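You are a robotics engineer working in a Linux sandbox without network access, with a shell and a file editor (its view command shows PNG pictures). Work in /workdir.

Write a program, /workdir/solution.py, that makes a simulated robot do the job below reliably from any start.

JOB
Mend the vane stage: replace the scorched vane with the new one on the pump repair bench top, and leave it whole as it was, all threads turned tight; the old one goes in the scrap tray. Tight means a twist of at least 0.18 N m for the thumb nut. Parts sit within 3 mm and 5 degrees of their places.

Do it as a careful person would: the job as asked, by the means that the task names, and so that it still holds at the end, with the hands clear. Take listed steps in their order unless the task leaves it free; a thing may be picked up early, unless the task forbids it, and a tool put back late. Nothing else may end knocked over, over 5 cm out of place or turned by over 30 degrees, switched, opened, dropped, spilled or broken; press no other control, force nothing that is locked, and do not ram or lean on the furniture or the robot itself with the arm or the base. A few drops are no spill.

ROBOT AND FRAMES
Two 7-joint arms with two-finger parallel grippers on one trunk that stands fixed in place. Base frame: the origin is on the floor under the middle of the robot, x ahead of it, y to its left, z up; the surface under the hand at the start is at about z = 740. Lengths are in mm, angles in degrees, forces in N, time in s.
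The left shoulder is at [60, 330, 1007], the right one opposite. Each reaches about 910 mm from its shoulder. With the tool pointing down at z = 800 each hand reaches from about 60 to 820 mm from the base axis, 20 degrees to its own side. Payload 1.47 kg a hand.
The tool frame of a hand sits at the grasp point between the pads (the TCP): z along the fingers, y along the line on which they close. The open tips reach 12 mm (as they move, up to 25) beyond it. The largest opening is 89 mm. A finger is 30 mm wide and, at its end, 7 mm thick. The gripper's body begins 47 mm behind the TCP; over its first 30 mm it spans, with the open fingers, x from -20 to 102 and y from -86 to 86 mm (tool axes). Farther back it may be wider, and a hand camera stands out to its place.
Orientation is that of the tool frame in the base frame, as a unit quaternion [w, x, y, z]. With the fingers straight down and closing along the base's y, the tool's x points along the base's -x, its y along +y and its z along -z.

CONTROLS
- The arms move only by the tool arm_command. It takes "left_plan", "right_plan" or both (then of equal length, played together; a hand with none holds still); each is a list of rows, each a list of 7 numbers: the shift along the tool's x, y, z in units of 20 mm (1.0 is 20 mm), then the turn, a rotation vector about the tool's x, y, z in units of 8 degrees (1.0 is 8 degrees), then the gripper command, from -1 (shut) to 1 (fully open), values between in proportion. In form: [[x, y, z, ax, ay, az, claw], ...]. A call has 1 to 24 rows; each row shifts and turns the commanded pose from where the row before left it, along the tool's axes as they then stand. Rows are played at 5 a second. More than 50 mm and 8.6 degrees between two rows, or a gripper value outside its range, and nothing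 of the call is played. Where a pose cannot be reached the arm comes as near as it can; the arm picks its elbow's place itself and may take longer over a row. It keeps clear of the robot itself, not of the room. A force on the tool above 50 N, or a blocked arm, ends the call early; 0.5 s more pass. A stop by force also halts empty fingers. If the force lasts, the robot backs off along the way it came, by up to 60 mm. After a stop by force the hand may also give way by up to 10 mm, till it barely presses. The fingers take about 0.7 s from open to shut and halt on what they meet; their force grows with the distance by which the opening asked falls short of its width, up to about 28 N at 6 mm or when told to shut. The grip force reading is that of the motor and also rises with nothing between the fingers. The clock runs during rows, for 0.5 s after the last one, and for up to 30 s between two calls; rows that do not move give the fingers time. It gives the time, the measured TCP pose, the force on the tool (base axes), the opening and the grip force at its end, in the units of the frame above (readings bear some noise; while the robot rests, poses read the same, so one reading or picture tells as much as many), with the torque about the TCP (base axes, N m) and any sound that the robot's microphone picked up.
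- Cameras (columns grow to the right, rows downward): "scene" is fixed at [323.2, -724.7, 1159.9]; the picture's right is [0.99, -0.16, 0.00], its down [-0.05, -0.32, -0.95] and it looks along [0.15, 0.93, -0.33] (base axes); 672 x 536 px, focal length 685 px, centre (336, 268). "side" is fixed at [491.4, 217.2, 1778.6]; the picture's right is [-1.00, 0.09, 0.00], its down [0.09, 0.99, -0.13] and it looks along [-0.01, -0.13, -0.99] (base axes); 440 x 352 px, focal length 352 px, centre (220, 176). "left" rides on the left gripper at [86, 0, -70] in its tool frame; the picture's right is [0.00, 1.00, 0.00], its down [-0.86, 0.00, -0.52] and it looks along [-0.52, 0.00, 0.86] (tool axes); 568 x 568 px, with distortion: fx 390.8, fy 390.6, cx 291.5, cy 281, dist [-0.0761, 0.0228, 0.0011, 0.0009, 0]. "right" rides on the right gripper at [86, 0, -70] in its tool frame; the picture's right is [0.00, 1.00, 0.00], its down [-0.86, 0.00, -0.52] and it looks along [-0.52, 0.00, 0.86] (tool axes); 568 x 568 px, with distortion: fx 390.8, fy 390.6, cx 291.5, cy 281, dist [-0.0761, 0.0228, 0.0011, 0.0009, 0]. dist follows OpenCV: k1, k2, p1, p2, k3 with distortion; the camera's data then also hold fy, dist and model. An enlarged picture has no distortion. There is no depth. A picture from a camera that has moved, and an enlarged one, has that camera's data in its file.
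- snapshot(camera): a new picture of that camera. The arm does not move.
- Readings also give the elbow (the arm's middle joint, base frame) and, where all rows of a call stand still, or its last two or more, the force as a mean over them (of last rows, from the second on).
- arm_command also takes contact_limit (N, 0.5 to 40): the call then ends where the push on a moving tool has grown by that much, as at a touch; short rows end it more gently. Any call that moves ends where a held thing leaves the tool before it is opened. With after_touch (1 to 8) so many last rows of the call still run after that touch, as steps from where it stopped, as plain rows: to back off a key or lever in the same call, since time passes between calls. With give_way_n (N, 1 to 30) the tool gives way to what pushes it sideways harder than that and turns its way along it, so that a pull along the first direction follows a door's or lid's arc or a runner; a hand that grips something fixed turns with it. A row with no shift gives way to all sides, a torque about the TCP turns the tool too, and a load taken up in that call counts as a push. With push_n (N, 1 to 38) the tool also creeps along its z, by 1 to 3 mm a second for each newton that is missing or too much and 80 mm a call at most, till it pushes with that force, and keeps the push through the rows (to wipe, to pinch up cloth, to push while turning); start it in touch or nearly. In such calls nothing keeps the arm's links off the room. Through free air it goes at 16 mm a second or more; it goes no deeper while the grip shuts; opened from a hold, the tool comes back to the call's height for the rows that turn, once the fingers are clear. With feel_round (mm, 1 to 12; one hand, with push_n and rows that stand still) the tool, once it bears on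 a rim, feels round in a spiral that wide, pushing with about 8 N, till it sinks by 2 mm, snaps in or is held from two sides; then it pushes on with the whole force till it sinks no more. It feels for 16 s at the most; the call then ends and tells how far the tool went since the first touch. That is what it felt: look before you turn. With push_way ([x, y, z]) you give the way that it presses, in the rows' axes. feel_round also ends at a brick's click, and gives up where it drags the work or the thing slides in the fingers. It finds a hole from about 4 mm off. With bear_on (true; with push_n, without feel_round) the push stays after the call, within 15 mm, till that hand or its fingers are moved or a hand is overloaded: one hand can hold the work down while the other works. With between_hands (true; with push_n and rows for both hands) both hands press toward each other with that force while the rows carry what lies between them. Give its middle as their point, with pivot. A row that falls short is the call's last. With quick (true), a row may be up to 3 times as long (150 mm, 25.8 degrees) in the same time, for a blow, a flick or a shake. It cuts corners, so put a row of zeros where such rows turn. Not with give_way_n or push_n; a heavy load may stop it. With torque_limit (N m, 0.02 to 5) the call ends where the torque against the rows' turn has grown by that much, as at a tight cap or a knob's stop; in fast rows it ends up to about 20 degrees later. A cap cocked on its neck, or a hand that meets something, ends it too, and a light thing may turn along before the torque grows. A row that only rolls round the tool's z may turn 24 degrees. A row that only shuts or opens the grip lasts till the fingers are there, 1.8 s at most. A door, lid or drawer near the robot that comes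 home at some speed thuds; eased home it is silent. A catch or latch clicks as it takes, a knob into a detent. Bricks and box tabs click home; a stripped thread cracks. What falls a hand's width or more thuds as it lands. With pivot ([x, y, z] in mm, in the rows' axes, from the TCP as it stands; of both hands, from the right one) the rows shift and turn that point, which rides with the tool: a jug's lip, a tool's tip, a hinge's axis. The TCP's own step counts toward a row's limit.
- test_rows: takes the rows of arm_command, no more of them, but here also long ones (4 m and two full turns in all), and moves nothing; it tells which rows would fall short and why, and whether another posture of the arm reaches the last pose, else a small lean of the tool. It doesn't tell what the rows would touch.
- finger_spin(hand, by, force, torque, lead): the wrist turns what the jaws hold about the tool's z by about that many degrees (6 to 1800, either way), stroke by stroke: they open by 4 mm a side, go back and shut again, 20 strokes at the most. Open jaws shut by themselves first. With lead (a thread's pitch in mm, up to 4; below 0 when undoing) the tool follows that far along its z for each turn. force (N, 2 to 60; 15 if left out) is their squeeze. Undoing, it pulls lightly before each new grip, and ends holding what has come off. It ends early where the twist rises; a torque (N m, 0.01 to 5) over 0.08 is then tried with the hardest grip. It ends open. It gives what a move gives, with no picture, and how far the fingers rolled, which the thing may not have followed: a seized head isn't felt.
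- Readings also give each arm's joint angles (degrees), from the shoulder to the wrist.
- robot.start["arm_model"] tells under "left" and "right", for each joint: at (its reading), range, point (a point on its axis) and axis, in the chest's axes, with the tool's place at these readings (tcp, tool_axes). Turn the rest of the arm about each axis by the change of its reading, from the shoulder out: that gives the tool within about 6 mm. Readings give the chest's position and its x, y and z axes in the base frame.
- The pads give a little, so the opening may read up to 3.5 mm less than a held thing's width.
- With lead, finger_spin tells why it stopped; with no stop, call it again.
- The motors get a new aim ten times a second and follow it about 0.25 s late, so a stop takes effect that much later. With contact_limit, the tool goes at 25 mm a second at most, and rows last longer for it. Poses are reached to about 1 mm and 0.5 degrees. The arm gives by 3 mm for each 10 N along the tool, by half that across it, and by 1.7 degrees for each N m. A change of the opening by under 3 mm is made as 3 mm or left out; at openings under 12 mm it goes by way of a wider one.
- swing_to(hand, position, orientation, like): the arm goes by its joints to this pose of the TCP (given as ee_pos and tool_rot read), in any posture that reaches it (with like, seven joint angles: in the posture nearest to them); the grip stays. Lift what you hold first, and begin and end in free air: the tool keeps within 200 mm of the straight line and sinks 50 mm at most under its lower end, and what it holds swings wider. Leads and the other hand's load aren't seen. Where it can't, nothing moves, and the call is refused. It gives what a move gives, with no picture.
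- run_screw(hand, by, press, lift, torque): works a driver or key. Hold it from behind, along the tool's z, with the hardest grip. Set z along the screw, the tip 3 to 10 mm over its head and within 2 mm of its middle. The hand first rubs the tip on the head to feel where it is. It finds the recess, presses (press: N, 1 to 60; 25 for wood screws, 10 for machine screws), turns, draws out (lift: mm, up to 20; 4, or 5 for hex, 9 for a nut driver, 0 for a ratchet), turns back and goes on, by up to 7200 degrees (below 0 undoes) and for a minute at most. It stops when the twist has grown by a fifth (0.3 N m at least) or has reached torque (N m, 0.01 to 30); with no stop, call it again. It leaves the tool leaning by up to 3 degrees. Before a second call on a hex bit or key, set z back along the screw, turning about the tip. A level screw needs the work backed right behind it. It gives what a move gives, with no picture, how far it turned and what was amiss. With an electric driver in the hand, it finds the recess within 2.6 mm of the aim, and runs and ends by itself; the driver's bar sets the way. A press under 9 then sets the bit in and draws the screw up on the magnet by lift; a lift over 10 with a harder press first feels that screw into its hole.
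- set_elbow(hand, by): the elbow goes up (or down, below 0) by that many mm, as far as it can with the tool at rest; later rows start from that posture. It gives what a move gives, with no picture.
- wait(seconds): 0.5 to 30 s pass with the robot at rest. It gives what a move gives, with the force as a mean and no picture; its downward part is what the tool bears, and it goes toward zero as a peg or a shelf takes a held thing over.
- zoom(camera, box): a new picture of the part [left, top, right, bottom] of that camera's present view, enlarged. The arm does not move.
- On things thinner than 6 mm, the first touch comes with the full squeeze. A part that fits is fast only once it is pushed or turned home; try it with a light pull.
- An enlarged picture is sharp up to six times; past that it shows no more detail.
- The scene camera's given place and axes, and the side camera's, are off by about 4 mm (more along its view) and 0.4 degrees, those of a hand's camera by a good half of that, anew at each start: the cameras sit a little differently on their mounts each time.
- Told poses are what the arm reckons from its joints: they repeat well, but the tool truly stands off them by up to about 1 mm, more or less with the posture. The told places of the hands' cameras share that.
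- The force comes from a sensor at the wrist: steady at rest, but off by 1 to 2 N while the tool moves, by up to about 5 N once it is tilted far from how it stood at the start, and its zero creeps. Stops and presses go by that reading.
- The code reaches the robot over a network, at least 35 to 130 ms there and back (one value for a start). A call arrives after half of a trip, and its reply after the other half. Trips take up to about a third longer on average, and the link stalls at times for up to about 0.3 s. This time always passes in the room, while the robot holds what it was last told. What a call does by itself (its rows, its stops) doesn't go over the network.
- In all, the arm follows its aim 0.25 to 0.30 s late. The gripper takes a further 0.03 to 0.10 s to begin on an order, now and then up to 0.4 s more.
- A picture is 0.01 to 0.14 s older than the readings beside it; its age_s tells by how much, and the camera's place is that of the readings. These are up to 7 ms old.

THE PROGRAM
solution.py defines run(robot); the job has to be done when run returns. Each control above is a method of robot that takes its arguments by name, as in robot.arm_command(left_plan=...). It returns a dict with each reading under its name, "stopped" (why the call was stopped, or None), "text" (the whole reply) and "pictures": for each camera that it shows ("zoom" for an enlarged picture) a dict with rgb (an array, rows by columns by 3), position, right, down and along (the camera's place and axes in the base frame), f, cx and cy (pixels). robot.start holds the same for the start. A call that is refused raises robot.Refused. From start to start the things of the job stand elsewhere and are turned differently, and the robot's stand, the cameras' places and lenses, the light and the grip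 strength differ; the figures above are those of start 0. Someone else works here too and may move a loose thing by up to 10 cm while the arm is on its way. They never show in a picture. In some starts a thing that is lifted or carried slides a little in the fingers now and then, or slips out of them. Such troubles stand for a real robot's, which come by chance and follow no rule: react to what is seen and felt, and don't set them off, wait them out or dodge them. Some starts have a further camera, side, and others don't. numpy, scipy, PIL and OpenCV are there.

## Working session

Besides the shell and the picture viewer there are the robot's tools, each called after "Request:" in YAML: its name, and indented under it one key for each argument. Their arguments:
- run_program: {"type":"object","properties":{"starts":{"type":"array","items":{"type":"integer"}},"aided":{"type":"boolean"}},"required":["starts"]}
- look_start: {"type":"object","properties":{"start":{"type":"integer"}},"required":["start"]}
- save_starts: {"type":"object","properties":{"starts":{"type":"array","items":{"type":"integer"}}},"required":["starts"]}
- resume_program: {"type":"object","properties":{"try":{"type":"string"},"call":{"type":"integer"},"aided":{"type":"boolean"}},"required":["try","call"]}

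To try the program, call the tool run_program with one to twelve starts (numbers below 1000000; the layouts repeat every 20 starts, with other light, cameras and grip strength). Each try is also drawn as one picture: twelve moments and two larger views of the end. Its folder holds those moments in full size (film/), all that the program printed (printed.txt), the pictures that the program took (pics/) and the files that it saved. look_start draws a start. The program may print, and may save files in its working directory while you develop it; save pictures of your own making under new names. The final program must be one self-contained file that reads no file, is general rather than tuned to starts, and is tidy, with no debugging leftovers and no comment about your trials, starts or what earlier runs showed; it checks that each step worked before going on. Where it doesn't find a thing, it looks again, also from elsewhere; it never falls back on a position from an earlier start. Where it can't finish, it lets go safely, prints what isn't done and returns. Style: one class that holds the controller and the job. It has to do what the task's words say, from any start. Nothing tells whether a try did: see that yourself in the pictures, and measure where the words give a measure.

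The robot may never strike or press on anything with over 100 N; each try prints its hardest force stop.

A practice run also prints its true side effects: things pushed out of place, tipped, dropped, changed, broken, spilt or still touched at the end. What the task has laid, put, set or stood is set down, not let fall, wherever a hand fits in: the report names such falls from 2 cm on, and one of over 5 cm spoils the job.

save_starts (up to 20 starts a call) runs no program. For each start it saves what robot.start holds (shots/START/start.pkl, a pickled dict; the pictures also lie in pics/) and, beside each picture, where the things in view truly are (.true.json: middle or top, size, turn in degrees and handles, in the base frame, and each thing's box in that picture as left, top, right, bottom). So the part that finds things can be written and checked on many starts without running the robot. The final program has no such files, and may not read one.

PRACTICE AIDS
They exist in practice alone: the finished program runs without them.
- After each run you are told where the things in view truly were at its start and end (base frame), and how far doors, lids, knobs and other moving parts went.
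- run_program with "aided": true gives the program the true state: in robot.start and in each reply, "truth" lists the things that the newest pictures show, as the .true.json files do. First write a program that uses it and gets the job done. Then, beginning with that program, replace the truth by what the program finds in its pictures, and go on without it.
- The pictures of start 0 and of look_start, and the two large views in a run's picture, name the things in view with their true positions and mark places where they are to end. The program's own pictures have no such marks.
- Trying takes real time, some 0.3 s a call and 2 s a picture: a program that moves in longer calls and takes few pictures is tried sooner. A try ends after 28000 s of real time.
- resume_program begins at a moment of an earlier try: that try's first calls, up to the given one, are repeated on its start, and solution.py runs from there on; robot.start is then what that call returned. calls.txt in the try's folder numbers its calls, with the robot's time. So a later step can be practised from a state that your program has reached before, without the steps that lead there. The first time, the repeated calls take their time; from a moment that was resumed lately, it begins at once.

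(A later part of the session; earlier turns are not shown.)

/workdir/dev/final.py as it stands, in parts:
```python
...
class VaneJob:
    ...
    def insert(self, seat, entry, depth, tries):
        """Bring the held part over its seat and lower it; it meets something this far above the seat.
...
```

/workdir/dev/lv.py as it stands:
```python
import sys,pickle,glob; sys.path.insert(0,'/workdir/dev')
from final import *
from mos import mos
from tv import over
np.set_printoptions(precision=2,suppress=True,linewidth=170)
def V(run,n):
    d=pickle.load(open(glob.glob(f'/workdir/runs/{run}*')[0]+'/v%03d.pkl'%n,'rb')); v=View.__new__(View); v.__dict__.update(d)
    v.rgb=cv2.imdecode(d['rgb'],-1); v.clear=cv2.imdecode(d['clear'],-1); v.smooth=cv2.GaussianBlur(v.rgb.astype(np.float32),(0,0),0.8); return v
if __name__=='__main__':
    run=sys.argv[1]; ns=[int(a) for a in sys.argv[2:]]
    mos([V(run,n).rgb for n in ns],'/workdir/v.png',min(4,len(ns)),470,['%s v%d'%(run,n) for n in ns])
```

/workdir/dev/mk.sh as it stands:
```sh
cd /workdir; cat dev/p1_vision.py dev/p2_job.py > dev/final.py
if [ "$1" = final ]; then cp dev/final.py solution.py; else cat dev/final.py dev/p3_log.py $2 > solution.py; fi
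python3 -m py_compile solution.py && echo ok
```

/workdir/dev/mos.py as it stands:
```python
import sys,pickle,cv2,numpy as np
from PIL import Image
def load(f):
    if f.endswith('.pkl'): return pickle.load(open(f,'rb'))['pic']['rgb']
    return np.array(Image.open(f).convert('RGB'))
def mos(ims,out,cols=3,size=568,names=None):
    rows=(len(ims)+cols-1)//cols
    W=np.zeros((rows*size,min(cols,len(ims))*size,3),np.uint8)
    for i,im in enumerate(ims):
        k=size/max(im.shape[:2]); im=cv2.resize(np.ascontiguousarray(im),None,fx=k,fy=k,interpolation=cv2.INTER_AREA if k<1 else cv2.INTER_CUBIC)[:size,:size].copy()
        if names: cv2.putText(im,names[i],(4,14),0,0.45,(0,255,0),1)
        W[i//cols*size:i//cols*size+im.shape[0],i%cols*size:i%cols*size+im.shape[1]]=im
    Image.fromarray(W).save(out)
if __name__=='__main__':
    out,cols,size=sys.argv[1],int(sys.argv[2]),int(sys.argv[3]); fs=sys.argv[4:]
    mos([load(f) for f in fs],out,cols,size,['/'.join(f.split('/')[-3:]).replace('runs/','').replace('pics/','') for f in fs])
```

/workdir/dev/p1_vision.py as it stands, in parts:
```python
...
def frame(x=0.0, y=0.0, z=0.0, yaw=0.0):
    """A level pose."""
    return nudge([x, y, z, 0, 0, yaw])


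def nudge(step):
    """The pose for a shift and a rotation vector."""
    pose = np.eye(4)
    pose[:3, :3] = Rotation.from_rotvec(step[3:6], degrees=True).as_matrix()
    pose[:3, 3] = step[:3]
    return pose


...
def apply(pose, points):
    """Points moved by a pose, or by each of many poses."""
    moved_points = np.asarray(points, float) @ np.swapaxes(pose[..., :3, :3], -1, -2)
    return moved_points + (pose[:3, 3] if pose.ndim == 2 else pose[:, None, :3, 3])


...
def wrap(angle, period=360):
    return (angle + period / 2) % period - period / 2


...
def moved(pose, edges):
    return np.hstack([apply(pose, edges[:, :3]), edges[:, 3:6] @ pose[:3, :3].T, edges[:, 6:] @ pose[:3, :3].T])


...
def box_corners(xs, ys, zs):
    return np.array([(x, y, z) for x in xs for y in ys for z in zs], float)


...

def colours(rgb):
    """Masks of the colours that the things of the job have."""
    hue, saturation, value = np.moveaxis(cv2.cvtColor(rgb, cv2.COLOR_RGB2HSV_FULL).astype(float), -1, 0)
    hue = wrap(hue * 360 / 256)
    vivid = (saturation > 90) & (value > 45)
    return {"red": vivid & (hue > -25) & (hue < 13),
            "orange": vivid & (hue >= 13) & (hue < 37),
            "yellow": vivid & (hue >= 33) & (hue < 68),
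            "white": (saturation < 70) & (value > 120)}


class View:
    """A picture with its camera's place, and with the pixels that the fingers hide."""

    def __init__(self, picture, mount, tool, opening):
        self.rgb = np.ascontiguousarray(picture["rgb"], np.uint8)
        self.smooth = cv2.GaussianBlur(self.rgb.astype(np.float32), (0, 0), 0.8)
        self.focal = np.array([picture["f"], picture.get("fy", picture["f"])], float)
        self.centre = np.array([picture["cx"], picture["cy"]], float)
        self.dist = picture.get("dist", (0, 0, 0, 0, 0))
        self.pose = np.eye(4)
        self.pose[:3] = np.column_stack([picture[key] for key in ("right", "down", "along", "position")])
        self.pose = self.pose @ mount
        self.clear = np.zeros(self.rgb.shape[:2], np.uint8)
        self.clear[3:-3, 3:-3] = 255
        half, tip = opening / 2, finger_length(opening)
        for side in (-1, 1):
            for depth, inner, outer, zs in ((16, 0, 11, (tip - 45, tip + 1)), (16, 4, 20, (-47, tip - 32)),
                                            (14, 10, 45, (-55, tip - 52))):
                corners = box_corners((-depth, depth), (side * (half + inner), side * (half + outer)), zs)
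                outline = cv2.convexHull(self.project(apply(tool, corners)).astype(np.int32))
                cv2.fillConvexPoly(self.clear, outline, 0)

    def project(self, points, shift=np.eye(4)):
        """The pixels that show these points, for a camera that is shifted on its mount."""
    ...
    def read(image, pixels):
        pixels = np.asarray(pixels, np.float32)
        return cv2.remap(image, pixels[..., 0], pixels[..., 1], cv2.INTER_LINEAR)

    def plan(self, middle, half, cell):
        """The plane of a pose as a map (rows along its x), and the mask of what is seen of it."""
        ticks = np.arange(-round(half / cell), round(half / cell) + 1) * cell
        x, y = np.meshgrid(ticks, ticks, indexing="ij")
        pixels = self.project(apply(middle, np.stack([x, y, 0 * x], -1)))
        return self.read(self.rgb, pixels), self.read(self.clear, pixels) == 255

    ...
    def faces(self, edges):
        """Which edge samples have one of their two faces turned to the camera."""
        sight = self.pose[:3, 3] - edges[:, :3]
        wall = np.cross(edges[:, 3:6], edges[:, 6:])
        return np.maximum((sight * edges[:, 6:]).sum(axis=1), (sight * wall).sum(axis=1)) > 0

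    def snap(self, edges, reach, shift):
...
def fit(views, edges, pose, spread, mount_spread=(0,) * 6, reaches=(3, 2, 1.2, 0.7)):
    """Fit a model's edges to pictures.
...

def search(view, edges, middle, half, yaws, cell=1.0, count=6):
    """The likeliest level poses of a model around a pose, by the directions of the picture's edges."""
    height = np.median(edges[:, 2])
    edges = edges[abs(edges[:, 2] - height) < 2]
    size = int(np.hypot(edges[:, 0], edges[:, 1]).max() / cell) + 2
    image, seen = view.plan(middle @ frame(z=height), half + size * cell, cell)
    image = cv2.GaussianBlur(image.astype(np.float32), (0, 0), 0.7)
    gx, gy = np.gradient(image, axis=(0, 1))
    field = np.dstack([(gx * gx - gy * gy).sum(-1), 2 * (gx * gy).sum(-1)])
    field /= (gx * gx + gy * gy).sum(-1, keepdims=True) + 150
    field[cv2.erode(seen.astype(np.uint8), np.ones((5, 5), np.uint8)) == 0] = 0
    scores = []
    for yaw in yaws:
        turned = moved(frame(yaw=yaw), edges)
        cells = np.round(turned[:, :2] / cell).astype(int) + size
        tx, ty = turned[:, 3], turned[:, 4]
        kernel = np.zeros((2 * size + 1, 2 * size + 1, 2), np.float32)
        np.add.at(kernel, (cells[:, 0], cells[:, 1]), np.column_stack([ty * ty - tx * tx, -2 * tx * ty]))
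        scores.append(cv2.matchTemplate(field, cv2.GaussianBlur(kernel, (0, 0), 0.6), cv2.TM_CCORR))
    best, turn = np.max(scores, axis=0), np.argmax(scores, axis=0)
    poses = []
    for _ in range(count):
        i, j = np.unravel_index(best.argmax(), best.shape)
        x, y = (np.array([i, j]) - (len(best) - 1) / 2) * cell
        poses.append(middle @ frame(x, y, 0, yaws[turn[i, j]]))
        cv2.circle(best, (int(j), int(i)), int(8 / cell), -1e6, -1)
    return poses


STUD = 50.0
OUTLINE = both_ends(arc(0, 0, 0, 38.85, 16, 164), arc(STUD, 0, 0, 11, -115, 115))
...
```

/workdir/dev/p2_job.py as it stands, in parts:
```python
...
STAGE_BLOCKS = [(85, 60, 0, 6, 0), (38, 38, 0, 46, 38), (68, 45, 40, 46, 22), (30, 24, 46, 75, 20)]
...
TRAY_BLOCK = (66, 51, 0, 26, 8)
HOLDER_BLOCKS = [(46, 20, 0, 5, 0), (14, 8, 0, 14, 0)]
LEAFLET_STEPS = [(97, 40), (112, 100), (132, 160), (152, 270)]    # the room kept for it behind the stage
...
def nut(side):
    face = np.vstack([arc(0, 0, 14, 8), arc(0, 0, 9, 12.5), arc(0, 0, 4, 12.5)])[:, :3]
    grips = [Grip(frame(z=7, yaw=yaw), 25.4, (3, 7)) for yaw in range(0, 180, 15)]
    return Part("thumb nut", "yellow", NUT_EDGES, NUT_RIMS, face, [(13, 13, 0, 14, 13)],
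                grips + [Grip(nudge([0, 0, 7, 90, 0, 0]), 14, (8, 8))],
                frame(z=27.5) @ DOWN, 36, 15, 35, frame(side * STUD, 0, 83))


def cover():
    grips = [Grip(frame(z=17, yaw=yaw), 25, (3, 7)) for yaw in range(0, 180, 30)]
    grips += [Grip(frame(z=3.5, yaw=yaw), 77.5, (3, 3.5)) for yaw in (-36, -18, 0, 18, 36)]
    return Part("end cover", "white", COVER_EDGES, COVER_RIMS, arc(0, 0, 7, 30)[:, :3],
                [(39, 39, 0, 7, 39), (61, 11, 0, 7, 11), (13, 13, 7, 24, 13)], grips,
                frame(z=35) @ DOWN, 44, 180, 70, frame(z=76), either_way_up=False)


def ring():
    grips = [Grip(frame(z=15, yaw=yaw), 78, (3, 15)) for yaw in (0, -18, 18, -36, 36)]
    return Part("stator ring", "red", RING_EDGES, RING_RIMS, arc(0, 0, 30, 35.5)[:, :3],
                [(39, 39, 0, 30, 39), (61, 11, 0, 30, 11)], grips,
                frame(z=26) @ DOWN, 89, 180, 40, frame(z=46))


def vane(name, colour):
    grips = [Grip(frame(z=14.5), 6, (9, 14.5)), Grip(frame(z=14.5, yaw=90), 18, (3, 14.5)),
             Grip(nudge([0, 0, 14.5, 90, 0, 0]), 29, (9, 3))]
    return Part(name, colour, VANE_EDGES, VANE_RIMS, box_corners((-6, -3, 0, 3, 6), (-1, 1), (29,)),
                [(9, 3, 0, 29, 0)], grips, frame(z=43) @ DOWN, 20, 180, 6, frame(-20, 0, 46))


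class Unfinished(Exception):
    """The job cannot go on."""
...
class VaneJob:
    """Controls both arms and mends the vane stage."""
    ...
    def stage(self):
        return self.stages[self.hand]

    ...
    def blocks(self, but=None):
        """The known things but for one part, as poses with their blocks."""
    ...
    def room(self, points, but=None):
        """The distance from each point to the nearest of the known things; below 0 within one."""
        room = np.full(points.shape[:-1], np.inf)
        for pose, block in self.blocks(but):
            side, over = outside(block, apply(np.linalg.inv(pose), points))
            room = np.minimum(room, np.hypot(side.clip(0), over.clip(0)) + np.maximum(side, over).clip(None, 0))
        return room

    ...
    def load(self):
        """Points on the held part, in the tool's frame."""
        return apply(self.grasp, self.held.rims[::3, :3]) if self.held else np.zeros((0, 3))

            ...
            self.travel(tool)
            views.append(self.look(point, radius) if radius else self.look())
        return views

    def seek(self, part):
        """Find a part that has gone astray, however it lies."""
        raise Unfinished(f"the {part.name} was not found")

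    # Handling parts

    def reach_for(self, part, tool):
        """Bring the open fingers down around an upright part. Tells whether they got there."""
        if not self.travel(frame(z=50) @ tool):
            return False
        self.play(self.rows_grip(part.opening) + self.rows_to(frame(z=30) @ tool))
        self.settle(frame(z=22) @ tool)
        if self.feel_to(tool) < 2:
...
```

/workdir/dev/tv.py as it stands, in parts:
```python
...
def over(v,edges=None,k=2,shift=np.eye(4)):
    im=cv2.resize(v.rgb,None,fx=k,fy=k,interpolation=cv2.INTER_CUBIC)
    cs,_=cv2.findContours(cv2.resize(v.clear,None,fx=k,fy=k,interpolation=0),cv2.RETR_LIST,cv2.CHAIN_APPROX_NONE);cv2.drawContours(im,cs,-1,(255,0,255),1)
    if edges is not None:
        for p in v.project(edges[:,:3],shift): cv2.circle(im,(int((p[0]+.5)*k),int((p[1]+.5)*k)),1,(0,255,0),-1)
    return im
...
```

View /workdir/v.png

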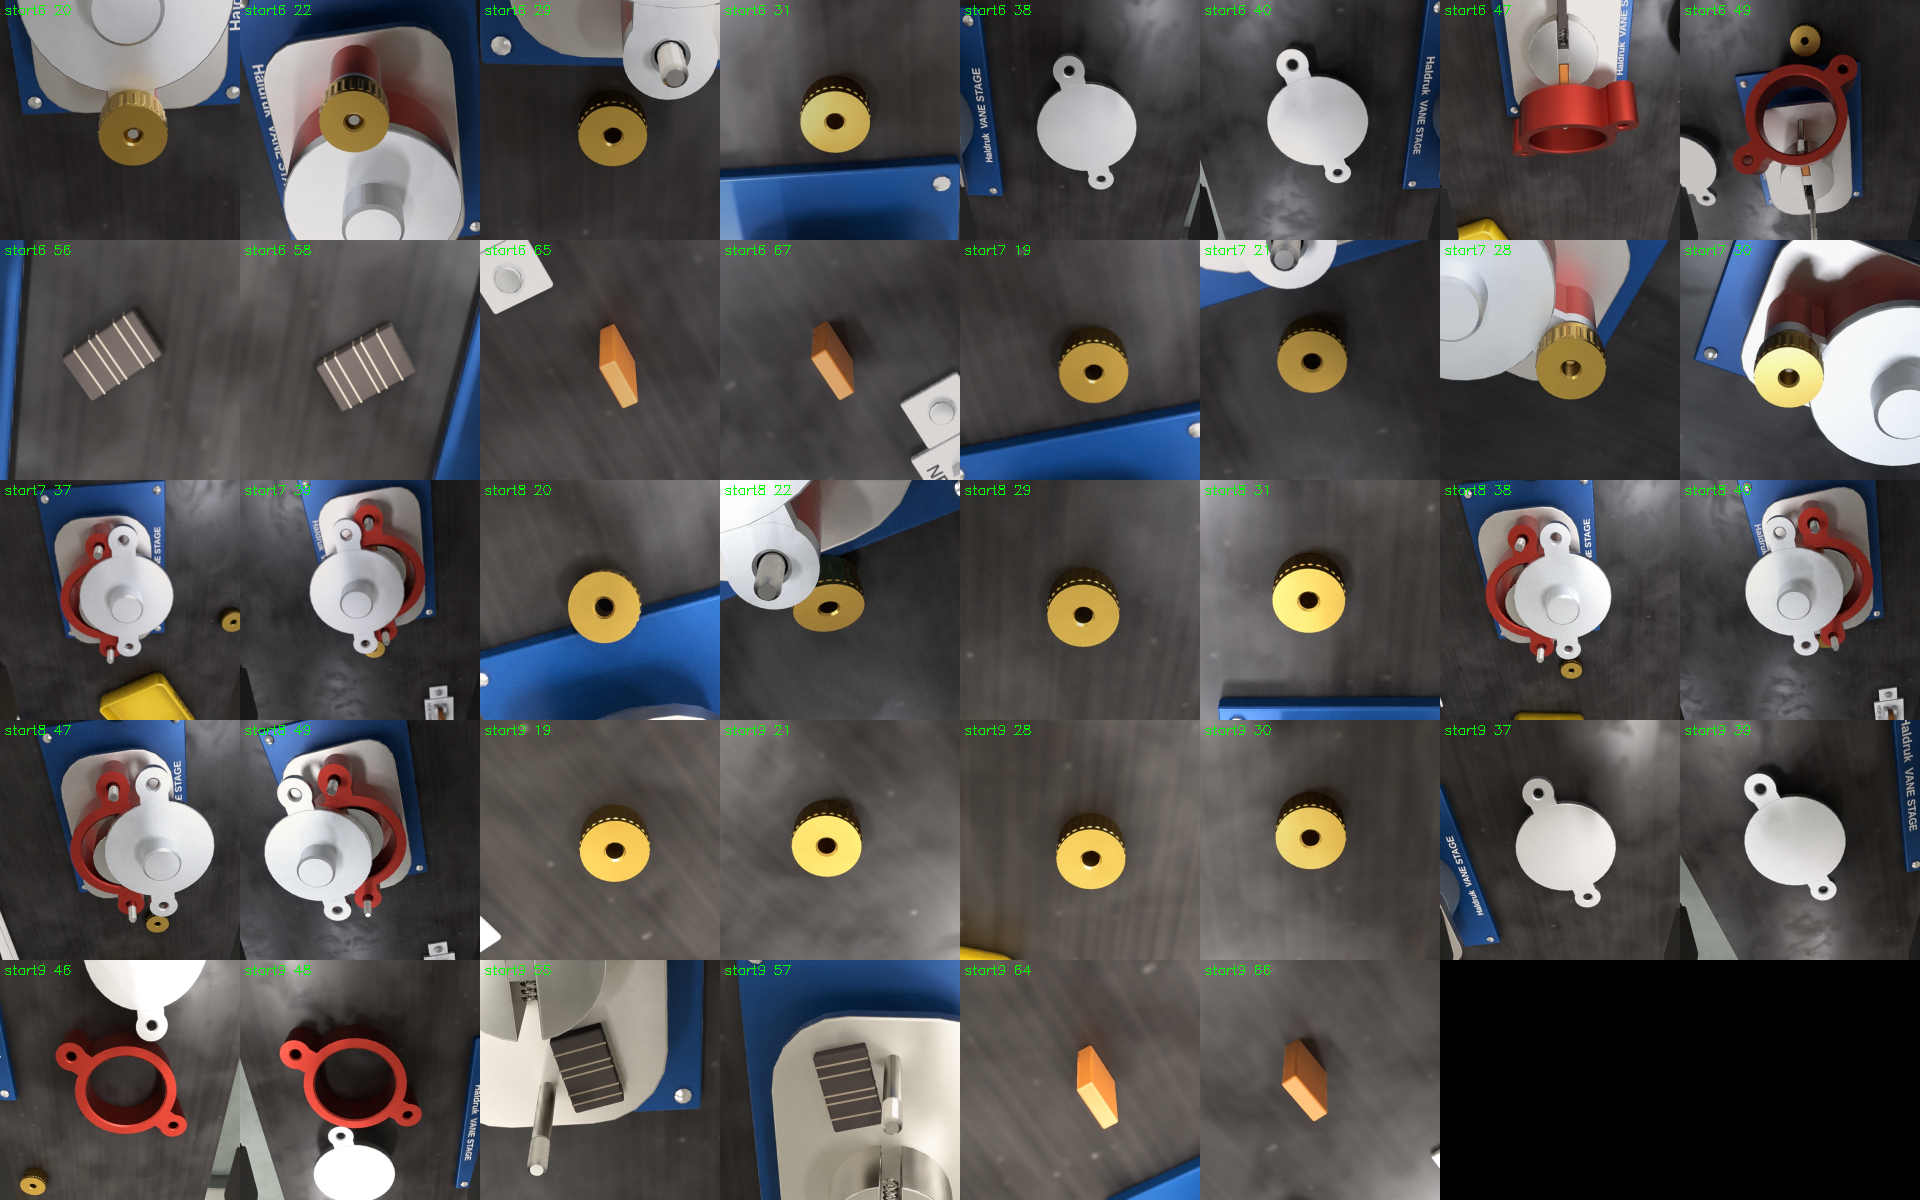

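```bash
cd /workdir; awk '$1>=397&&$1<=425' runs/019_start9/log.txt | cut -c1-170; awk '$1>=398&&$1<=422' runs/019_start6/log.txt | cut -c1-170; python3 - <<'E'
import sys; sys.path.insert(0,'dev')
from lv import *
L=[('019_start9',46),('019_start9',47),('018_start0',27),('019_start9',50),('019_start6',31),('018_start0',33),('019_start6',57),('019_start6',52)]
mos([V(r,n).rgb for r,n in L],'v.png',4,480,['%s v%d'%x for x in L])
E
```

```text
 397.2 CASE stator ring views 42 rel [-154.98   62.48   14.8 ] tilt 180 yaw -37.0 [-0.2 29.8]
 401.2 TRAVEL SHORT <370.0 -340.0 1060.2 y110.0> at <366.1 -339.6 1059.1 y109.9 t0.7,0.0> J [25.3, -37.3, -19.6, 132.6, -11.8, 82.5, -99.0]
 407.3 find_slot = <545.8 -98.7 739.5 y90.0>
 413.6 feel_to <545.8 -131.0 822.5 y-90.0> = -1.11 at <545.9 -130.5 821.4 y-90.0 t-0.2,0.5> F [0.0, -0.6, 0.1] w 20.0
 416.2 close_on scorched vane <545.8 -118.7 785.5 y-90.0> grip6 = True at <545.8 -132.1 822.7 y-89.8> F [0.7, -3.1, 0.1] w 3.5
 417.5  feel_to <545.8 -131.0 855.6 y-90.0> 14 = 32.88 at <545.7 -132.1 822.7 y-89.8> F [2.8, -3.9, 0.0] w 3.5
 418.3  feel_to <545.8 -131.0 822.5 y-90.0> = 1.16 at <545.7 -132.1 822.7 y-89.8> F [3.5, -6.3, 0.1] w 3.5
 418.3  > release left <545.8 -117.6 785.3 y-90.0>
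 420.3 lift = False
 398.6 CASE stator ring views 43 rel [-1.09 62.57 66.1 ] tilt 40 yaw -149.0 [ 10.1 121.1]
 409.0 find_slot = <495.9 -49.8 739.2 y89.9>
 415.7 feel_to <495.8 -82.1 822.2 y-90.1> = -0.10 at <496.1 -82.4 822.1 y-89.9> F [0.3, 0.0, -0.2] w 20.1
 417.8 close_on scorched vane <495.9 -69.8 785.2 y-90.1> grip6 = True at <495.9 -82.5 822.4 y-89.9> F [0.1, -0.2, -0.2] w 6.1
 419.8  feel_to <495.8 -82.1 855.3 y-90.1> 14 = -0.21 at <495.8 -82.2 855.5 y-90.0> F [0.3, -0.1, -0.5] w 6.1
 419.8 lift = True
 421.4 DROPPED scorched vane d93 at rel [ 37.55  84.45 104.85]
```

View /workdir/v.png

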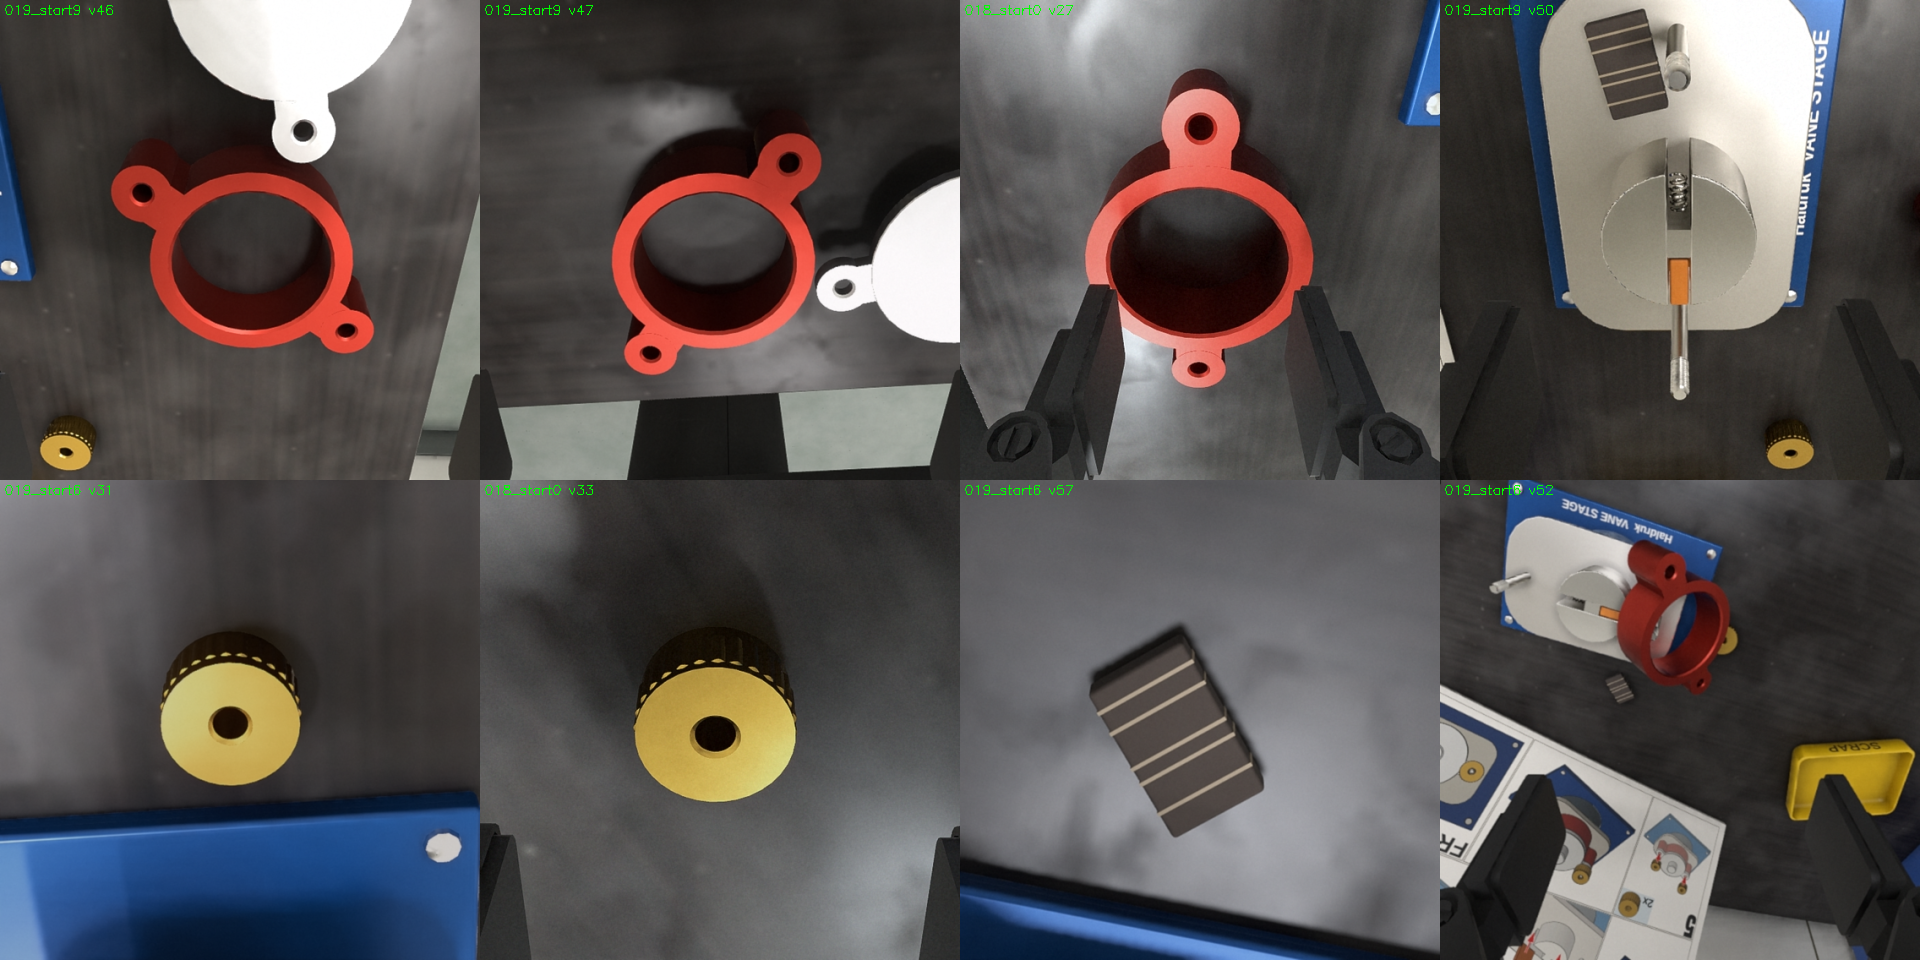

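```bash
cd /workdir; python3 - <<'E'
s=open('dev/p1_vision.py').read()
a=s.index('def colours('); b=s.index('class View')
s=s[:a]+'''def colours(rgb):
    """Masks of the colours that the things of the job have."""
    hue, saturation, value = np.moveaxis(cv2.cvtColor(rgb, cv2.COLOR_RGB2HSV_FULL).astype(float), -1, 0)
    hue = wrap(hue * 360 / 256)
    vivid = (saturation > 90) & (value > 45)
    return {"red": (saturation > 90) & (value > 25) & (hue > -25) & (hue < 13),
            "orange": vivid & (hue >= 13) & (hue < 37),
            "yellow": vivid & (hue >= 33) & (hue < 68),
            "white": (saturation < 70) & (value > 120),
            "dark": (value < 125) & ((saturation < 110) | (value < 40))}


def score_marks(rgb):
    """How strongly each cell of a map shows the thin bright lines that a scorched vane has, from 0 to 1."""
    ground = cv2.morphologyEx(rgb, cv2.MORPH_OPEN, np.ones((3, 3), np.uint8))
    lines = (rgb.astype(np.float32) - ground).min(axis=2) / (ground.max(axis=2) + 25.0)
    dark = cv2.erode(colours(ground)["dark"].astype(np.uint8), np.ones((3, 3), np.uint8))
    return ((lines - 0.08) * 8).clip(0, 1) * dark


'''+s[b:]
s=s.replace('''        self.smooth = cv2.GaussianBlur(self.rgb.astype(np.float32), (0, 0), 0.8)
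''','''        self.smooth = cv2.GaussianBlur(self.rgb.astype(np.float32), (0, 0), 0.8)
''')
s=s.replace('''                outline = cv2.convexHull(self.project(apply(tool, corners)).astype(np.int32))
                cv2.fillConvexPoly(self.clear, outline, 0)
''','''                self.hide(apply(tool, corners))

    def hide(self, corners):
        """Take no notice of what lies within these corners, or behind them."""
        if (apply(np.linalg.inv(self.pose), corners)[:, 2] > 1).all():
            cv2.fillConvexPoly(self.clear, cv2.convexHull(self.project(corners).astype(np.int32)), 0)
''')
s=s.replace('''        sight = self.pose[:3, 3] - edges[:, :3]
        wall = np.cross(edges[:, 3:6], edges[:, 6:])
        return np.maximum((sight * edges[:, 6:]).sum(axis=1), (sight * wall).sum(axis=1)) > 0
''','''        normals = np.stack([edges[:, 6:], np.cross(edges[:, 3:6], edges[:, 6:])])
        return ((self.pose[:3, 3] - edges[:, :3]) * normals).sum(axis=2).max(axis=0) > 0
''')
a=s.index('def search('); b=s.index('STUD = 50.0')
s=s[:a]+'''def edge_field(image):
    """The direction of the edge at each pixel, as the cosine and sine of twice its normal's angle from a column."""
    gx, gy = np.gradient(cv2.GaussianBlur(image.astype(np.float32), (0, 0), 0.7), axis=(0, 1))
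    field = np.dstack([(gx * gx - gy * gy).sum(-1), 2 * (gx * gy).sum(-1)])
    return field / ((gx * gx + gy * gy).sum(-1, keepdims=True) + 150)


def search(view, edges, middle, half, yaws, cell=1.0, count=6):
    """The likeliest level poses of a model around a pose, by the directions of the picture's edges."""
    height = np.median(edges[:, 2])
    edges = edges[abs(edges[:, 2] - height) < 2]
    size = int(np.hypot(edges[:, 0], edges[:, 1]).max() / cell) + 2
    image, seen = view.plan(middle @ frame(z=height), half + size * cell, cell)
    field = edge_field(image)
    field[cv2.erode(seen.astype(np.uint8), np.ones((5, 5), np.uint8)) == 0] = 0
    scores = []
    for yaw in yaws:
        turned = moved(frame(yaw=yaw), edges)
        cells = np.round(turned[:, :2] / cell).astype(int) + size
        tx, ty = turned[:, 3], turned[:, 4]
        kernel = np.zeros((2 * size + 1, 2 * size + 1, 2), np.float32)
        np.add.at(kernel, (cells[:, 0], cells[:, 1]), np.column_stack([ty * ty - tx * tx, -2 * tx * ty]))
        scores.append(cv2.matchTemplate(field, cv2.GaussianBlur(kernel, (0, 0), 0.6), cv2.TM_CCORR))
    best, turn = np.max(scores, axis=0), np.argmax(scores, axis=0)
    poses = []
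    for _ in range(count):
        i, j = np.unravel_index(best.argmax(), best.shape)
        x, y = (np.array([i, j]) - (len(best) - 1) / 2) * cell
        poses.append(middle @ frame(x, y, 0, yaws[turn[i, j]]))
        cv2.circle(best, (int(j), int(i)), int(8 / cell), -1e6, -1)
    return poses


class Outline:
    """Rates many poses of a model at once, by the edges and the colour in an enlarged picture."""

    def __init__(self, view, colour, point, cell):
        self.view = view
        self.scale = np.linalg.norm(point - view.pose[:3, 3]) / view.focal[0] / cell
        image = cv2.resize(view.rgb, None, fx=self.scale, fy=self.scale, interpolation=cv2.INTER_AREA)
        clear = cv2.resize(view.clear, image.shape[1::-1], interpolation=cv2.INTER_AREA) == 255
        off_colour = cv2.distanceTransform((clear & ~colours(image)[colour]).astype(np.uint8), cv2.DIST_L2, 3)
        field = edge_field(image) * (clear * (3 - off_colour).clip(0.2, 1))[..., None]
        self.layers = np.dstack([field, (off_colour - 1).clip(0, 10) / 10 + 0.3 * ~clear]).astype(np.float32)

    def rate(self, edges, poses, blur):
        """The higher, the better the model in each of the poses meets the picture's edges and stays in its colour."""
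        local = (np.linalg.inv(self.view.pose) @ poses).astype(np.float32)
        edges = edges.astype(np.float32)
        turn = np.swapaxes(local[:, :3, :3], 1, 2)
        points, tangents = apply(local, edges[:, :3]), edges[:, 3:6] @ turn
        flat = points[..., :2] / points[..., 2:]
        x, y = np.moveaxis(tangents[..., :2] - flat * tangents[..., 2:], -1, 0)
        eye = -(local[:, None, :3, 3] @ local[:, :3, :3])[:, 0]
        shown = np.max([eye @ normal.T - (edges[:, :3] * normal).sum(axis=1)
                        for normal in (edges[:, 6:], np.cross(edges[:, 3:6], edges[:, 6:]))], axis=0) > 0
        pixels = ((self.view.centre + 0.5 + self.view.focal * flat) * self.scale - 0.5).astype(np.float32)
        layers = cv2.remap(cv2.GaussianBlur(self.layers, (0, 0), blur), pixels, None, cv2.INTER_LINEAR,
                           borderValue=(0, 0, 0.4))
        along = (layers[..., 0] * (x * x - y * y) - layers[..., 1] * 2 * x * y) / (x * x + y * y + 1e-6)
        return (along * shown).sum(axis=1) / shown.sum(axis=1) * np.hypot(1, blur / 1.5) - layers[..., 2].mean(axis=1)


def search_anyhow(views, edges, colour, point, count=6):
    """The likeliest poses of a model that lies anyhow near a point: random ones that are bettered step by step."""
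    rng = np.random.default_rng(0)
    middle = (edges[:, :3].max(axis=0) + edges[:, :3].min(axis=0)) / 2
    edges = moved(frame(*-middle), edges[::len(edges) // 70 + 1])
    size = np.linalg.norm(edges[:, :3], axis=1).max()
    cell = 0.3 + size / 70
    outlines = [Outline(view, colour, point, cell) for view in views]

    def shaken(poses, shift, turn):
        poses = poses.copy()
        poses[:, :3, :3] = Rotation.from_rotvec(rng.normal(0, turn, (len(poses), 3))).as_matrix() @ poses[:, :3, :3]
        poses[:, :3, 3] += rng.normal(0, shift, (len(poses), 3))
        return poses

    def rate(poses, blur):
        return sum(outline.rate(edges, poses, blur) for outline in outlines)

    level = [frame(*point, yaw) @ nudge(np.r_[0, 0, 0, tip]) for yaw in range(0, 360, 6)
             for tip in ((0, 0, 0), (180, 0, 0), (90, 0, 0), (0, 90, 0))]
    poses = np.tile(level, (16, 1, 1))
    poses = np.vstack([shaken(poses, size / 8 + 3, 0), shaken(poses, size / 8 + 3, 0.5)])
    for keep, blur in ((400, 4), (200, 3), (100, 2), (40, 1.2), (20, 0.7)):
        merits = rate(poses, blur)
        order = np.argsort(-merits)[:keep]
        poses, merits = poses[order], merits[order]
        for _ in range(5):
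            step = blur * cell * rng.uniform(0.3, 1)
            options = shaken(np.repeat(poses, 4, axis=0), step, 1.5 * step / size).reshape(-1, 4, 4, 4)
            rated = rate(options.reshape(-1, 4, 4), blur).reshape(-1, 4)
            better = rated.max(axis=1) > merits
            poses[better] = options[better, rated.argmax(axis=1)[better]]
            merits = np.maximum(merits, rated.max(axis=1))
    return [pose @ frame(*-middle) for pose in poses[np.argsort(-merits)[:count]]]


'''+s[b:]
open('dev/p1_vision.py','w').write(s)

s=open('dev/p2_job.py').read()
a=s.index('    def seek(self, part):'); b=s.index('    # Handling parts')
s=s[:a]+'''    def likely_points(self, views, part, around, half=330, cell=1.5):
        """Where these pictures show a part's colour and none of the known things accounts for it."""
        alike = [(self.tray, TRAY_BLOCK), (self.stage @ frame(21), (12, 5, 46, 75, 0))]
        alike += [(other.pose, other.blocks[0]) for other in (*self.nuts, self.new) if other is not part]
        if part in (self.cover, self.old):
            alike = self.blocks(part)
            alike = [item for item in alike if item[1][0] < 100 and (part is self.cover or item[1][3] < 10)]
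        for view in views:
            for pose, (length, width, bottom, top, _) in alike:
                corners = box_corners((-length - 3, length + 3), (-width - 3, width + 3), (bottom, top + 2))
                view.hide(apply(pose, corners))
        ticks = np.arange(-round(half / cell), round(half / cell) + 1)[::2] * cell
        points = np.stack(np.meshgrid(ticks + around[0], ticks + around[1], self.bench + np.arange(8, 105, 14),
                                      indexing="ij"), -1)
        evidence, counts = np.zeros((2, *points.shape[:3]))
        for layer, height in enumerate(points[0, 0, :, 2]):
            for view in views:
                image, seen = view.plan(frame(*around[:2], height), half, cell)
                mask = (score_marks(image) if part is self.old else colours(image)[part.colour]) * seen
                evidence[..., layer] += cv2.GaussianBlur(mask.astype(np.float32), (0, 0), part.size / 2 / cell)[::2, ::2]
                counts[..., layer] += seen[::2, ::2]
        floor = self.floor(points[:, :, 0], part.size, part).clip(None, self.bench + 100)
        floor[points[:, :, 0, 0] > self.stage[0, 3] + 90] = self.bench + 6
        evidence *= points[..., 2] < floor[..., None] + max(part.size / 2, 16)
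        distance = np.linalg.norm(points[..., :2] - around[:2], axis=-1)
        evidence /= (counts + 2) * (1 + distance / 200) * (1 + 2 * (points[..., 0] > self.stage[0, 3] + 110))
        found = []
        while len(found) < 3 and evidence.max() > 0.01:
            found.append(points[np.unravel_index(evidence.argmax(), evidence.shape)])
            evidence[np.linalg.norm(points[..., :2] - found[-1][:2], axis=-1) < part.size + 25] = 0
        return found

    def pose_in(self, views, part, point):
        """The pose of a part that lies anyhow near a point, or None."""
        def in_sight(view):
            return self.room(np.linspace(point, view.pose[:3, 3], 60)[4:], part).min() > 0

        views = max([view for view in views if in_sight(view)], views[:0], key=len)
        best, best_score = None, 0.0
        for guess in search_anyhow(views, part.rims, part.colour, point):
            pose, _, score = fit(views, part.rims, guess, (2, 2, 2, 5, 5, 5), reaches=(2, 1.2, 0.7))
            if score > best_score:
                best, best_score = pose, score
        return best, best_score

    def seek(self, part):
        """Find a part that has gone astray, however it lies."""
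        raise Unfinished(f"the {part.name} was not found")

'''+s[b:]
open('dev/p2_job.py','w').write(s)
E
sh dev/mk.sh
cat > dev/t5.py <<'E'
import sys,time; sys.path.insert(0,'/workdir/dev')
from lv import *
def mkjob(v,name,at):
    j=VaneJob.__new__(VaneJob); j.hand=v.hand; j.stages={v.hand:v.stage}; j.tray=v.tray; j.holder=v.holder; j.held=None; j.failed_holds=[]
    j.nuts,j.cover,j.ring=[nut(-1),nut(1)],cover(),ring(); j.old,j.new=vane("scorched vane","dark"),vane("new vane","orange")
    P=(*j.nuts,j.cover,j.ring,j.old,j.new)
    for p,q in zip(P,v.poses): p.pose=q
    j.aim={v.hand:v.tool}
    return j,[p for p in P if p.name==name and p.pose is None][0]
if __name__=='__main__':
  ims=[];names=[]
  for f in sorted(glob.glob('/workdir/runs/%s*/case*.pkl'%sys.argv[1])):
    c=pickle.load(open(f,'rb')); r=f.split('/')[-2]
    if len(sys.argv)>3 and sys.argv[3] not in c['name']: continue
    vs=[V(r,c['n0']+k) for k in range(8)]; j,p=mkjob(vs[0],c['name'],c['at']); tc=np.array(c['truth']['centre']); t=time.time()
    o='%s %d %-13s'%(r[4:],c['n0'],c['name'])
    if '1' in sys.argv[2]:
        pts=j.likely_points(vs[:4],p,c['at']); o+=' '.join(str((q-tc).round().astype(int)) for q in pts)+' %.1fs'%(time.time()-t)
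    if '2' in sys.argv[2]:
        t=time.time(); P,q=j.pose_in(vs[4:],p,tc+(6,-5,7))
        if P is None: print(o,'None'); continue
        m=apply(P,(0,0,p.rims[:,2].max()/2))
        o+=' | q%.2f d%s tilt %.0f (%d) %.1fs'%(q,(m-tc).round(1),np.degrees(np.arccos(P[2,2])),c['truth']['tilt'],time.time()-t)
        v=vs[5]; e=moved(P,p.rims); ims.append(over(v,e[v.faces(e)],1)); names.append(o[:10])
    print(o)
  if ims: mos(ims,'/workdir/v.png',6,310,names)
E
python3 dev/t5.py 019 12
```

```text
ok
start6 16 thumb nut    [ -49 -390  -82] [ 254 -144  -82] [ 239 -243  -82] 0.8s | q0.95 d[0.1 1.6 0.2] tilt 180 (0) 0.7s
start6 25 thumb nut    [1 2 1] [ -8 -37  85] 0.6s | q0.95 d[0.  1.2 0.1] tilt 180 (180) 0.7s
start6 34 end cover    [ 1 -3 -4] [76 42 -4] [-119 -135   -4] 0.7s | q0.86 d[-0.2  1.   0.1] tilt 180 (180) 0.8s
start6 43 stator ring  [ 16  25 -58] [-44 -38 -44] [ 40 -59 -58] 0.7s | q0.82 d[0.  1.9 0.2] tilt 140 (40) 0.5s
start6 52 scorched vane[5 5 4] [-94 -85  60] [-331  -49    4] 1.0s | q0.94 d[-3.1 -2.5  2.1] tilt 123 (90) 0.3s
start6 61 new vane     [ 0  3 -6] [288 180  -6] 0.6s | q0.86 d[0.2 1.7 0.9] tilt 180 (0) 0.9s
start7 15 thumb nut    [2 0 1] [314 102   1] 0.6s | q0.94 d[-0.4 -0.3  0.3] tilt 180 (0) 0.7s
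start7 24 thumb nut    [ 2 -5 -4] [  2  37 -88] [ 35 -38 -74] 0.6s | q0.97 d[0.2 0.2 0.2] tilt 180 (0) 0.7s
start7 33 end cover    [-44  14 -66] [-230  137  -66] [-266 -121  -80] 0.7s | q0.82 d[-0.7 -0.8  0. ] tilt 0 (0) 1.0s
start8 16 thumb nut    [ 1 -4 -3] [241  17  -3] [ 235 -115   -3] 0.6s | q0.91 d[-0.  -0.4  0.2] tilt 22 (22) 0.6s
start8 25 thumb nut    [ 1 -1  1] [ 331 -220    1] [ 292 -256    1] 0.6s | q0.97 d[ 0.4 -1.1 -0.1] tilt 180 (180) 0.7s
start8 34 end cover    [-38   5 -80] [-221 -127  -66] [-128  -34  -80] 0.7s | q0.80 d[ 0.2 -1.1 -0.5] tilt 0 (0) 1.1s
start8 43 stator ring  [  8   8 -11] [ -4 -79 -53] [ 77 -46 -53] 0.7s | q0.36 d[  3.1 -25.4 -17.5] tilt 67 (0) 0.4s
start9 15 thumb nut    [1 2 1] [322 212   1] [223 -67   1] 0.6s | q0.98 d[-0.4  0.1 -0.1] tilt 180 (0) 0.6s
start9 24 thumb nut    [-1  2  1] [ 371 -271    1] [ 329 -100    1] 0.6s | q0.97 d[-1.1  0.3  0.4] tilt 180 (0) 0.7s
start9 33 end cover    [ 0  2 -4] [-150  -79   -4] [84 23 -4] 0.7s | q0.83 d[-0.7 -0.5 -0.1] tilt 180 (180) 0.9s
start9 42 stator ring  [11 -5  7] [-61  43  -7] [98 -5 77] 0.7s | q0.69 d[-1.2 -0.8 -0. ] tilt 0 (180) 1.1s
start9 51 scorched vane[  72 -145  -42] [ 36 -61 -42] [315 245 -42] 1.0s | q0.90 d[-0.1  0.6 -0.4] tilt 89 (90) 0.7s
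start9 60 new vane     [-2  1 -6] [235 139  -6] [241 313  -6] 0.6s | q0.96 d[-1.   0.   1.1] tilt 180 (0) 0.9s
```

```bash
cd /workdir; python3 - <<'E'
s=open('dev/p2_job.py').read()
a=s.index('    def likely_points('); b=s.index('    # Handling parts')
s=s[:a]+'''    def likely_points(self, views, part, around, half=330):
        """Where these pictures agree on a part's colour that none of the known things accounts for."""
        rotor, flange = (self.stage, STAGE_BLOCKS[3]), (self.stage, STAGE_BLOCKS[2])
        nuts = [(other.pose, other.blocks[0]) for other in self.nuts if other is not part]
        alike = {"yellow": [(self.tray, TRAY_BLOCK), *nuts],
                 "orange": [(self.tray, TRAY_BLOCK), (self.stage @ frame(21), (11, 3, 70, 75, 0)), *nuts],
                 "white": [rotor, flange, (self.holder, HOLDER_BLOCKS[0])],
                 "dark": [rotor, *nuts], "red": []}[part.colour]
        for view in views:
            for pose, (length, width, bottom, top, _) in alike:
                view.hide(apply(pose, box_corners((-length - 2, length + 2), (-width - 2, width + 2), (bottom, top))))
        ticks, heights = np.arange(-half, half + 1, 3.0), self.bench + np.arange(6, 105, 8)
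        points = np.stack(np.meshgrid(ticks + around[0], ticks + around[1], heights, indexing="ij"), -1)
        evidence = []
        for height in heights:
            maps = [view.plan(frame(*around[:2], height), half, 1.0) for view in views]
            votes = sum((score_marks(image) if part is self.old else colours(image)[part.colour]) * seen
                        for image, seen in maps)
            agreed = (votes / (sum(seen for _, seen in maps) + 0.7)).astype(np.float32)[::3, ::3] ** 2
            evidence.append(cv2.GaussianBlur(agreed, (0, 0), part.size / 6))
        behind = points[..., 0] > self.stage[0, 3] + LEAFLET_STEPS[0][0]
        floor = np.where(behind[..., 0], self.bench, self.floor(points[:, :, 0], part.size / 2, part))
        evidence = np.dstack(evidence) * (points[..., 2] < floor[..., None] + 30)
        evidence /= (1 + np.linalg.norm(points[..., :2] - around[:2], axis=-1) / 200) * (1 + 3 * behind)
        found = []
        while len(found) < 3 and evidence.max() > 0.004:
            found.append(points[np.unravel_index(evidence.argmax(), evidence.shape)])
            evidence[np.linalg.norm(points[..., :2] - found[-1][:2], axis=-1) < part.size + 20] = 0
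        return found

    def pose_in(self, views, part, point):
        """The pose of a part that lies anyhow near a point, or None."""
        best, best_score = None, 0.45
        for guess in search_anyhow(views, part.rims, part.colour, point):
            pose, _, score = fit(views, part.rims, guess, (2, 2, 2, 5, 5, 5), reaches=(2, 1.2, 0.7))
            points = apply(pose, part.rims[:, :3])
            room = np.minimum(self.room(points, part), points[:, 2] - self.bench)
            if score > best_score:
                best, best_score = pose, score
        return best, best_score

    def seek(self, part):
        """Find a part that has gone astray, however it lies."""
        raise Unfinished(f"the {part.name} was not found")

'''+s[b:]
open('dev/p2_job.py','w').write(s)
s=open('dev/p1_vision.py').read()
s=s.replace('''    return ((lines - 0.08) * 8).clip(0, 1) * dark
''','''    return cv2.GaussianBlur(((lines - 0.08) * 16).clip(0, 3) * dark, (0, 0), 2).clip(0, 1)
''')
s=s.replace('''    poses = np.tile(level, (16, 1, 1))
    poses = np.vstack([shaken(poses, size / 8 + 3, 0), shaken(poses, size / 8 + 3, 0.5)])
''','''    poses = np.tile(level, (50, 1, 1))
    poses = np.vstack([shaken(poses, size / 5 + 3, 0), shaken(poses, size / 5 + 3, 0.5)])
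''')
open('dev/p1_vision.py','w').write(s)
E
sh dev/mk.sh; python3 dev/t5.py 019 12
```

```text
ok
start6 16 thumb nut    [ -43 -369  -68] [ -49 -402  -84] [ 269 -147  -84] 2.6s | q0.95 d[0.1 1.6 0.3] tilt 180 (0) 1.0s
start6 25 thumb nut    [-2  2  7] [ 70 269   7] [ 52 224  39] 2.6s | q0.95 d[0.  1.2 0.1] tilt 0 (180) 0.9s
start6 34 end cover    [ 4  0 10] [ -29 -234   -6] [232 -87  90] 2.4s | q0.86 d[-0.2  1.   0.1] tilt 180 (180) 1.2s
start6 43 stator ring  [  1  13 -12] [-50 -50  12] [ 82  10 -60] 2.3s | q0.84 d[0.  1.9 0.1] tilt 40 (40) 1.4s
start6 52 scorched vane[2 5 2] [-88 -49  98] [-46  -1  66] 4.4s | q0.81 d[-0.  -0.9 -0.3] tilt 91 (90) 1.7s
start6 61 new vane     [0 0 0] [270 177   8] [288 378   0] 2.7s | q0.86 d[0.2 1.7 0.7] tilt 0 (0) 1.5s
start7 15 thumb nut    [2 0 7] [323 105   7] [323 -21  15] 2.4s | q0.93 d[-0.4 -0.3  0.3] tilt 180 (0) 0.9s
start7 24 thumb nut    [-1  1  6] [ -1  34 -66] [ 20 -35 -74] 2.4s | q0.97 d[0.2 0.2 0.2] tilt 0 (0) 1.2s
start7 33 end cover    [-260  116  -74] [-278  -94  -82] [-236   38  -66] 2.3s | q0.82 d[-0.7 -0.8  0. ] tilt 0 (0) 1.8s
start8 16 thumb nut    [ 1 -4  3] [ 232 -115   11] [247  23  -5] 2.6s | q0.91 d[-0.  -0.4  0.2] tilt 22 (22) 1.2s
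start8 25 thumb nut    [ 1 -1  7] [ 331 -220    7] [ 292 -256   -1] 2.5s | q0.97 d[ 0.4 -1.1 -0.1] tilt 180 (180) 0.9s
start8 34 end cover    [-32  -4   6] [ 121 -109   14] [-122 -265  -82] 2.5s | q0.80 d[ 0.2 -1.1 -0.5] tilt 0 (0) 1.6s
start8 43 stator ring  [17  2  9] [ -7 -76   1] [-7 80  9] 2.1s | q0.49 d[-0.1 -0.4 -0.3] tilt 180 (0) 1.5s
start9 15 thumb nut    [ 1  2 -1] [304 209  15] [214 -61  -1] 2.2s | q0.98 d[-0.4  0.1 -0.1] tilt 180 (0) 0.9s
start9 24 thumb nut    [-1 -1  7] [131  83  15] [137 119  15] 2.3s | q0.97 d[-1.1  0.3  0.4] tilt 180 (0) 1.1s
start9 33 end cover    [ 3  2 10] [-123 -160    2] [240  44  42] 2.5s | q0.83 d[-0.7 -0.5 -0.1] tilt 180 (180) 1.3s
start9 42 stator ring  [11 -5  7] [-61  34  -9] [-61 -47  -9] 2.4s | q0.69 d[-1.2 -0.8 -0. ] tilt 180 (180) 1.8s
start9 51 scorched vane[ 0  2 -4] [  3 -28 -36] [ 30   2 -44] 4.0s | q0.90 d[-0.2  0.9 -0.4] tilt 90 (90) 1.3s
start9 60 new vane     [-2  1  0] [220 136   8] [226 292   8] 2.2s | q0.96 d[-1.   0.   1.1] tilt 180 (0) 1.3s
```

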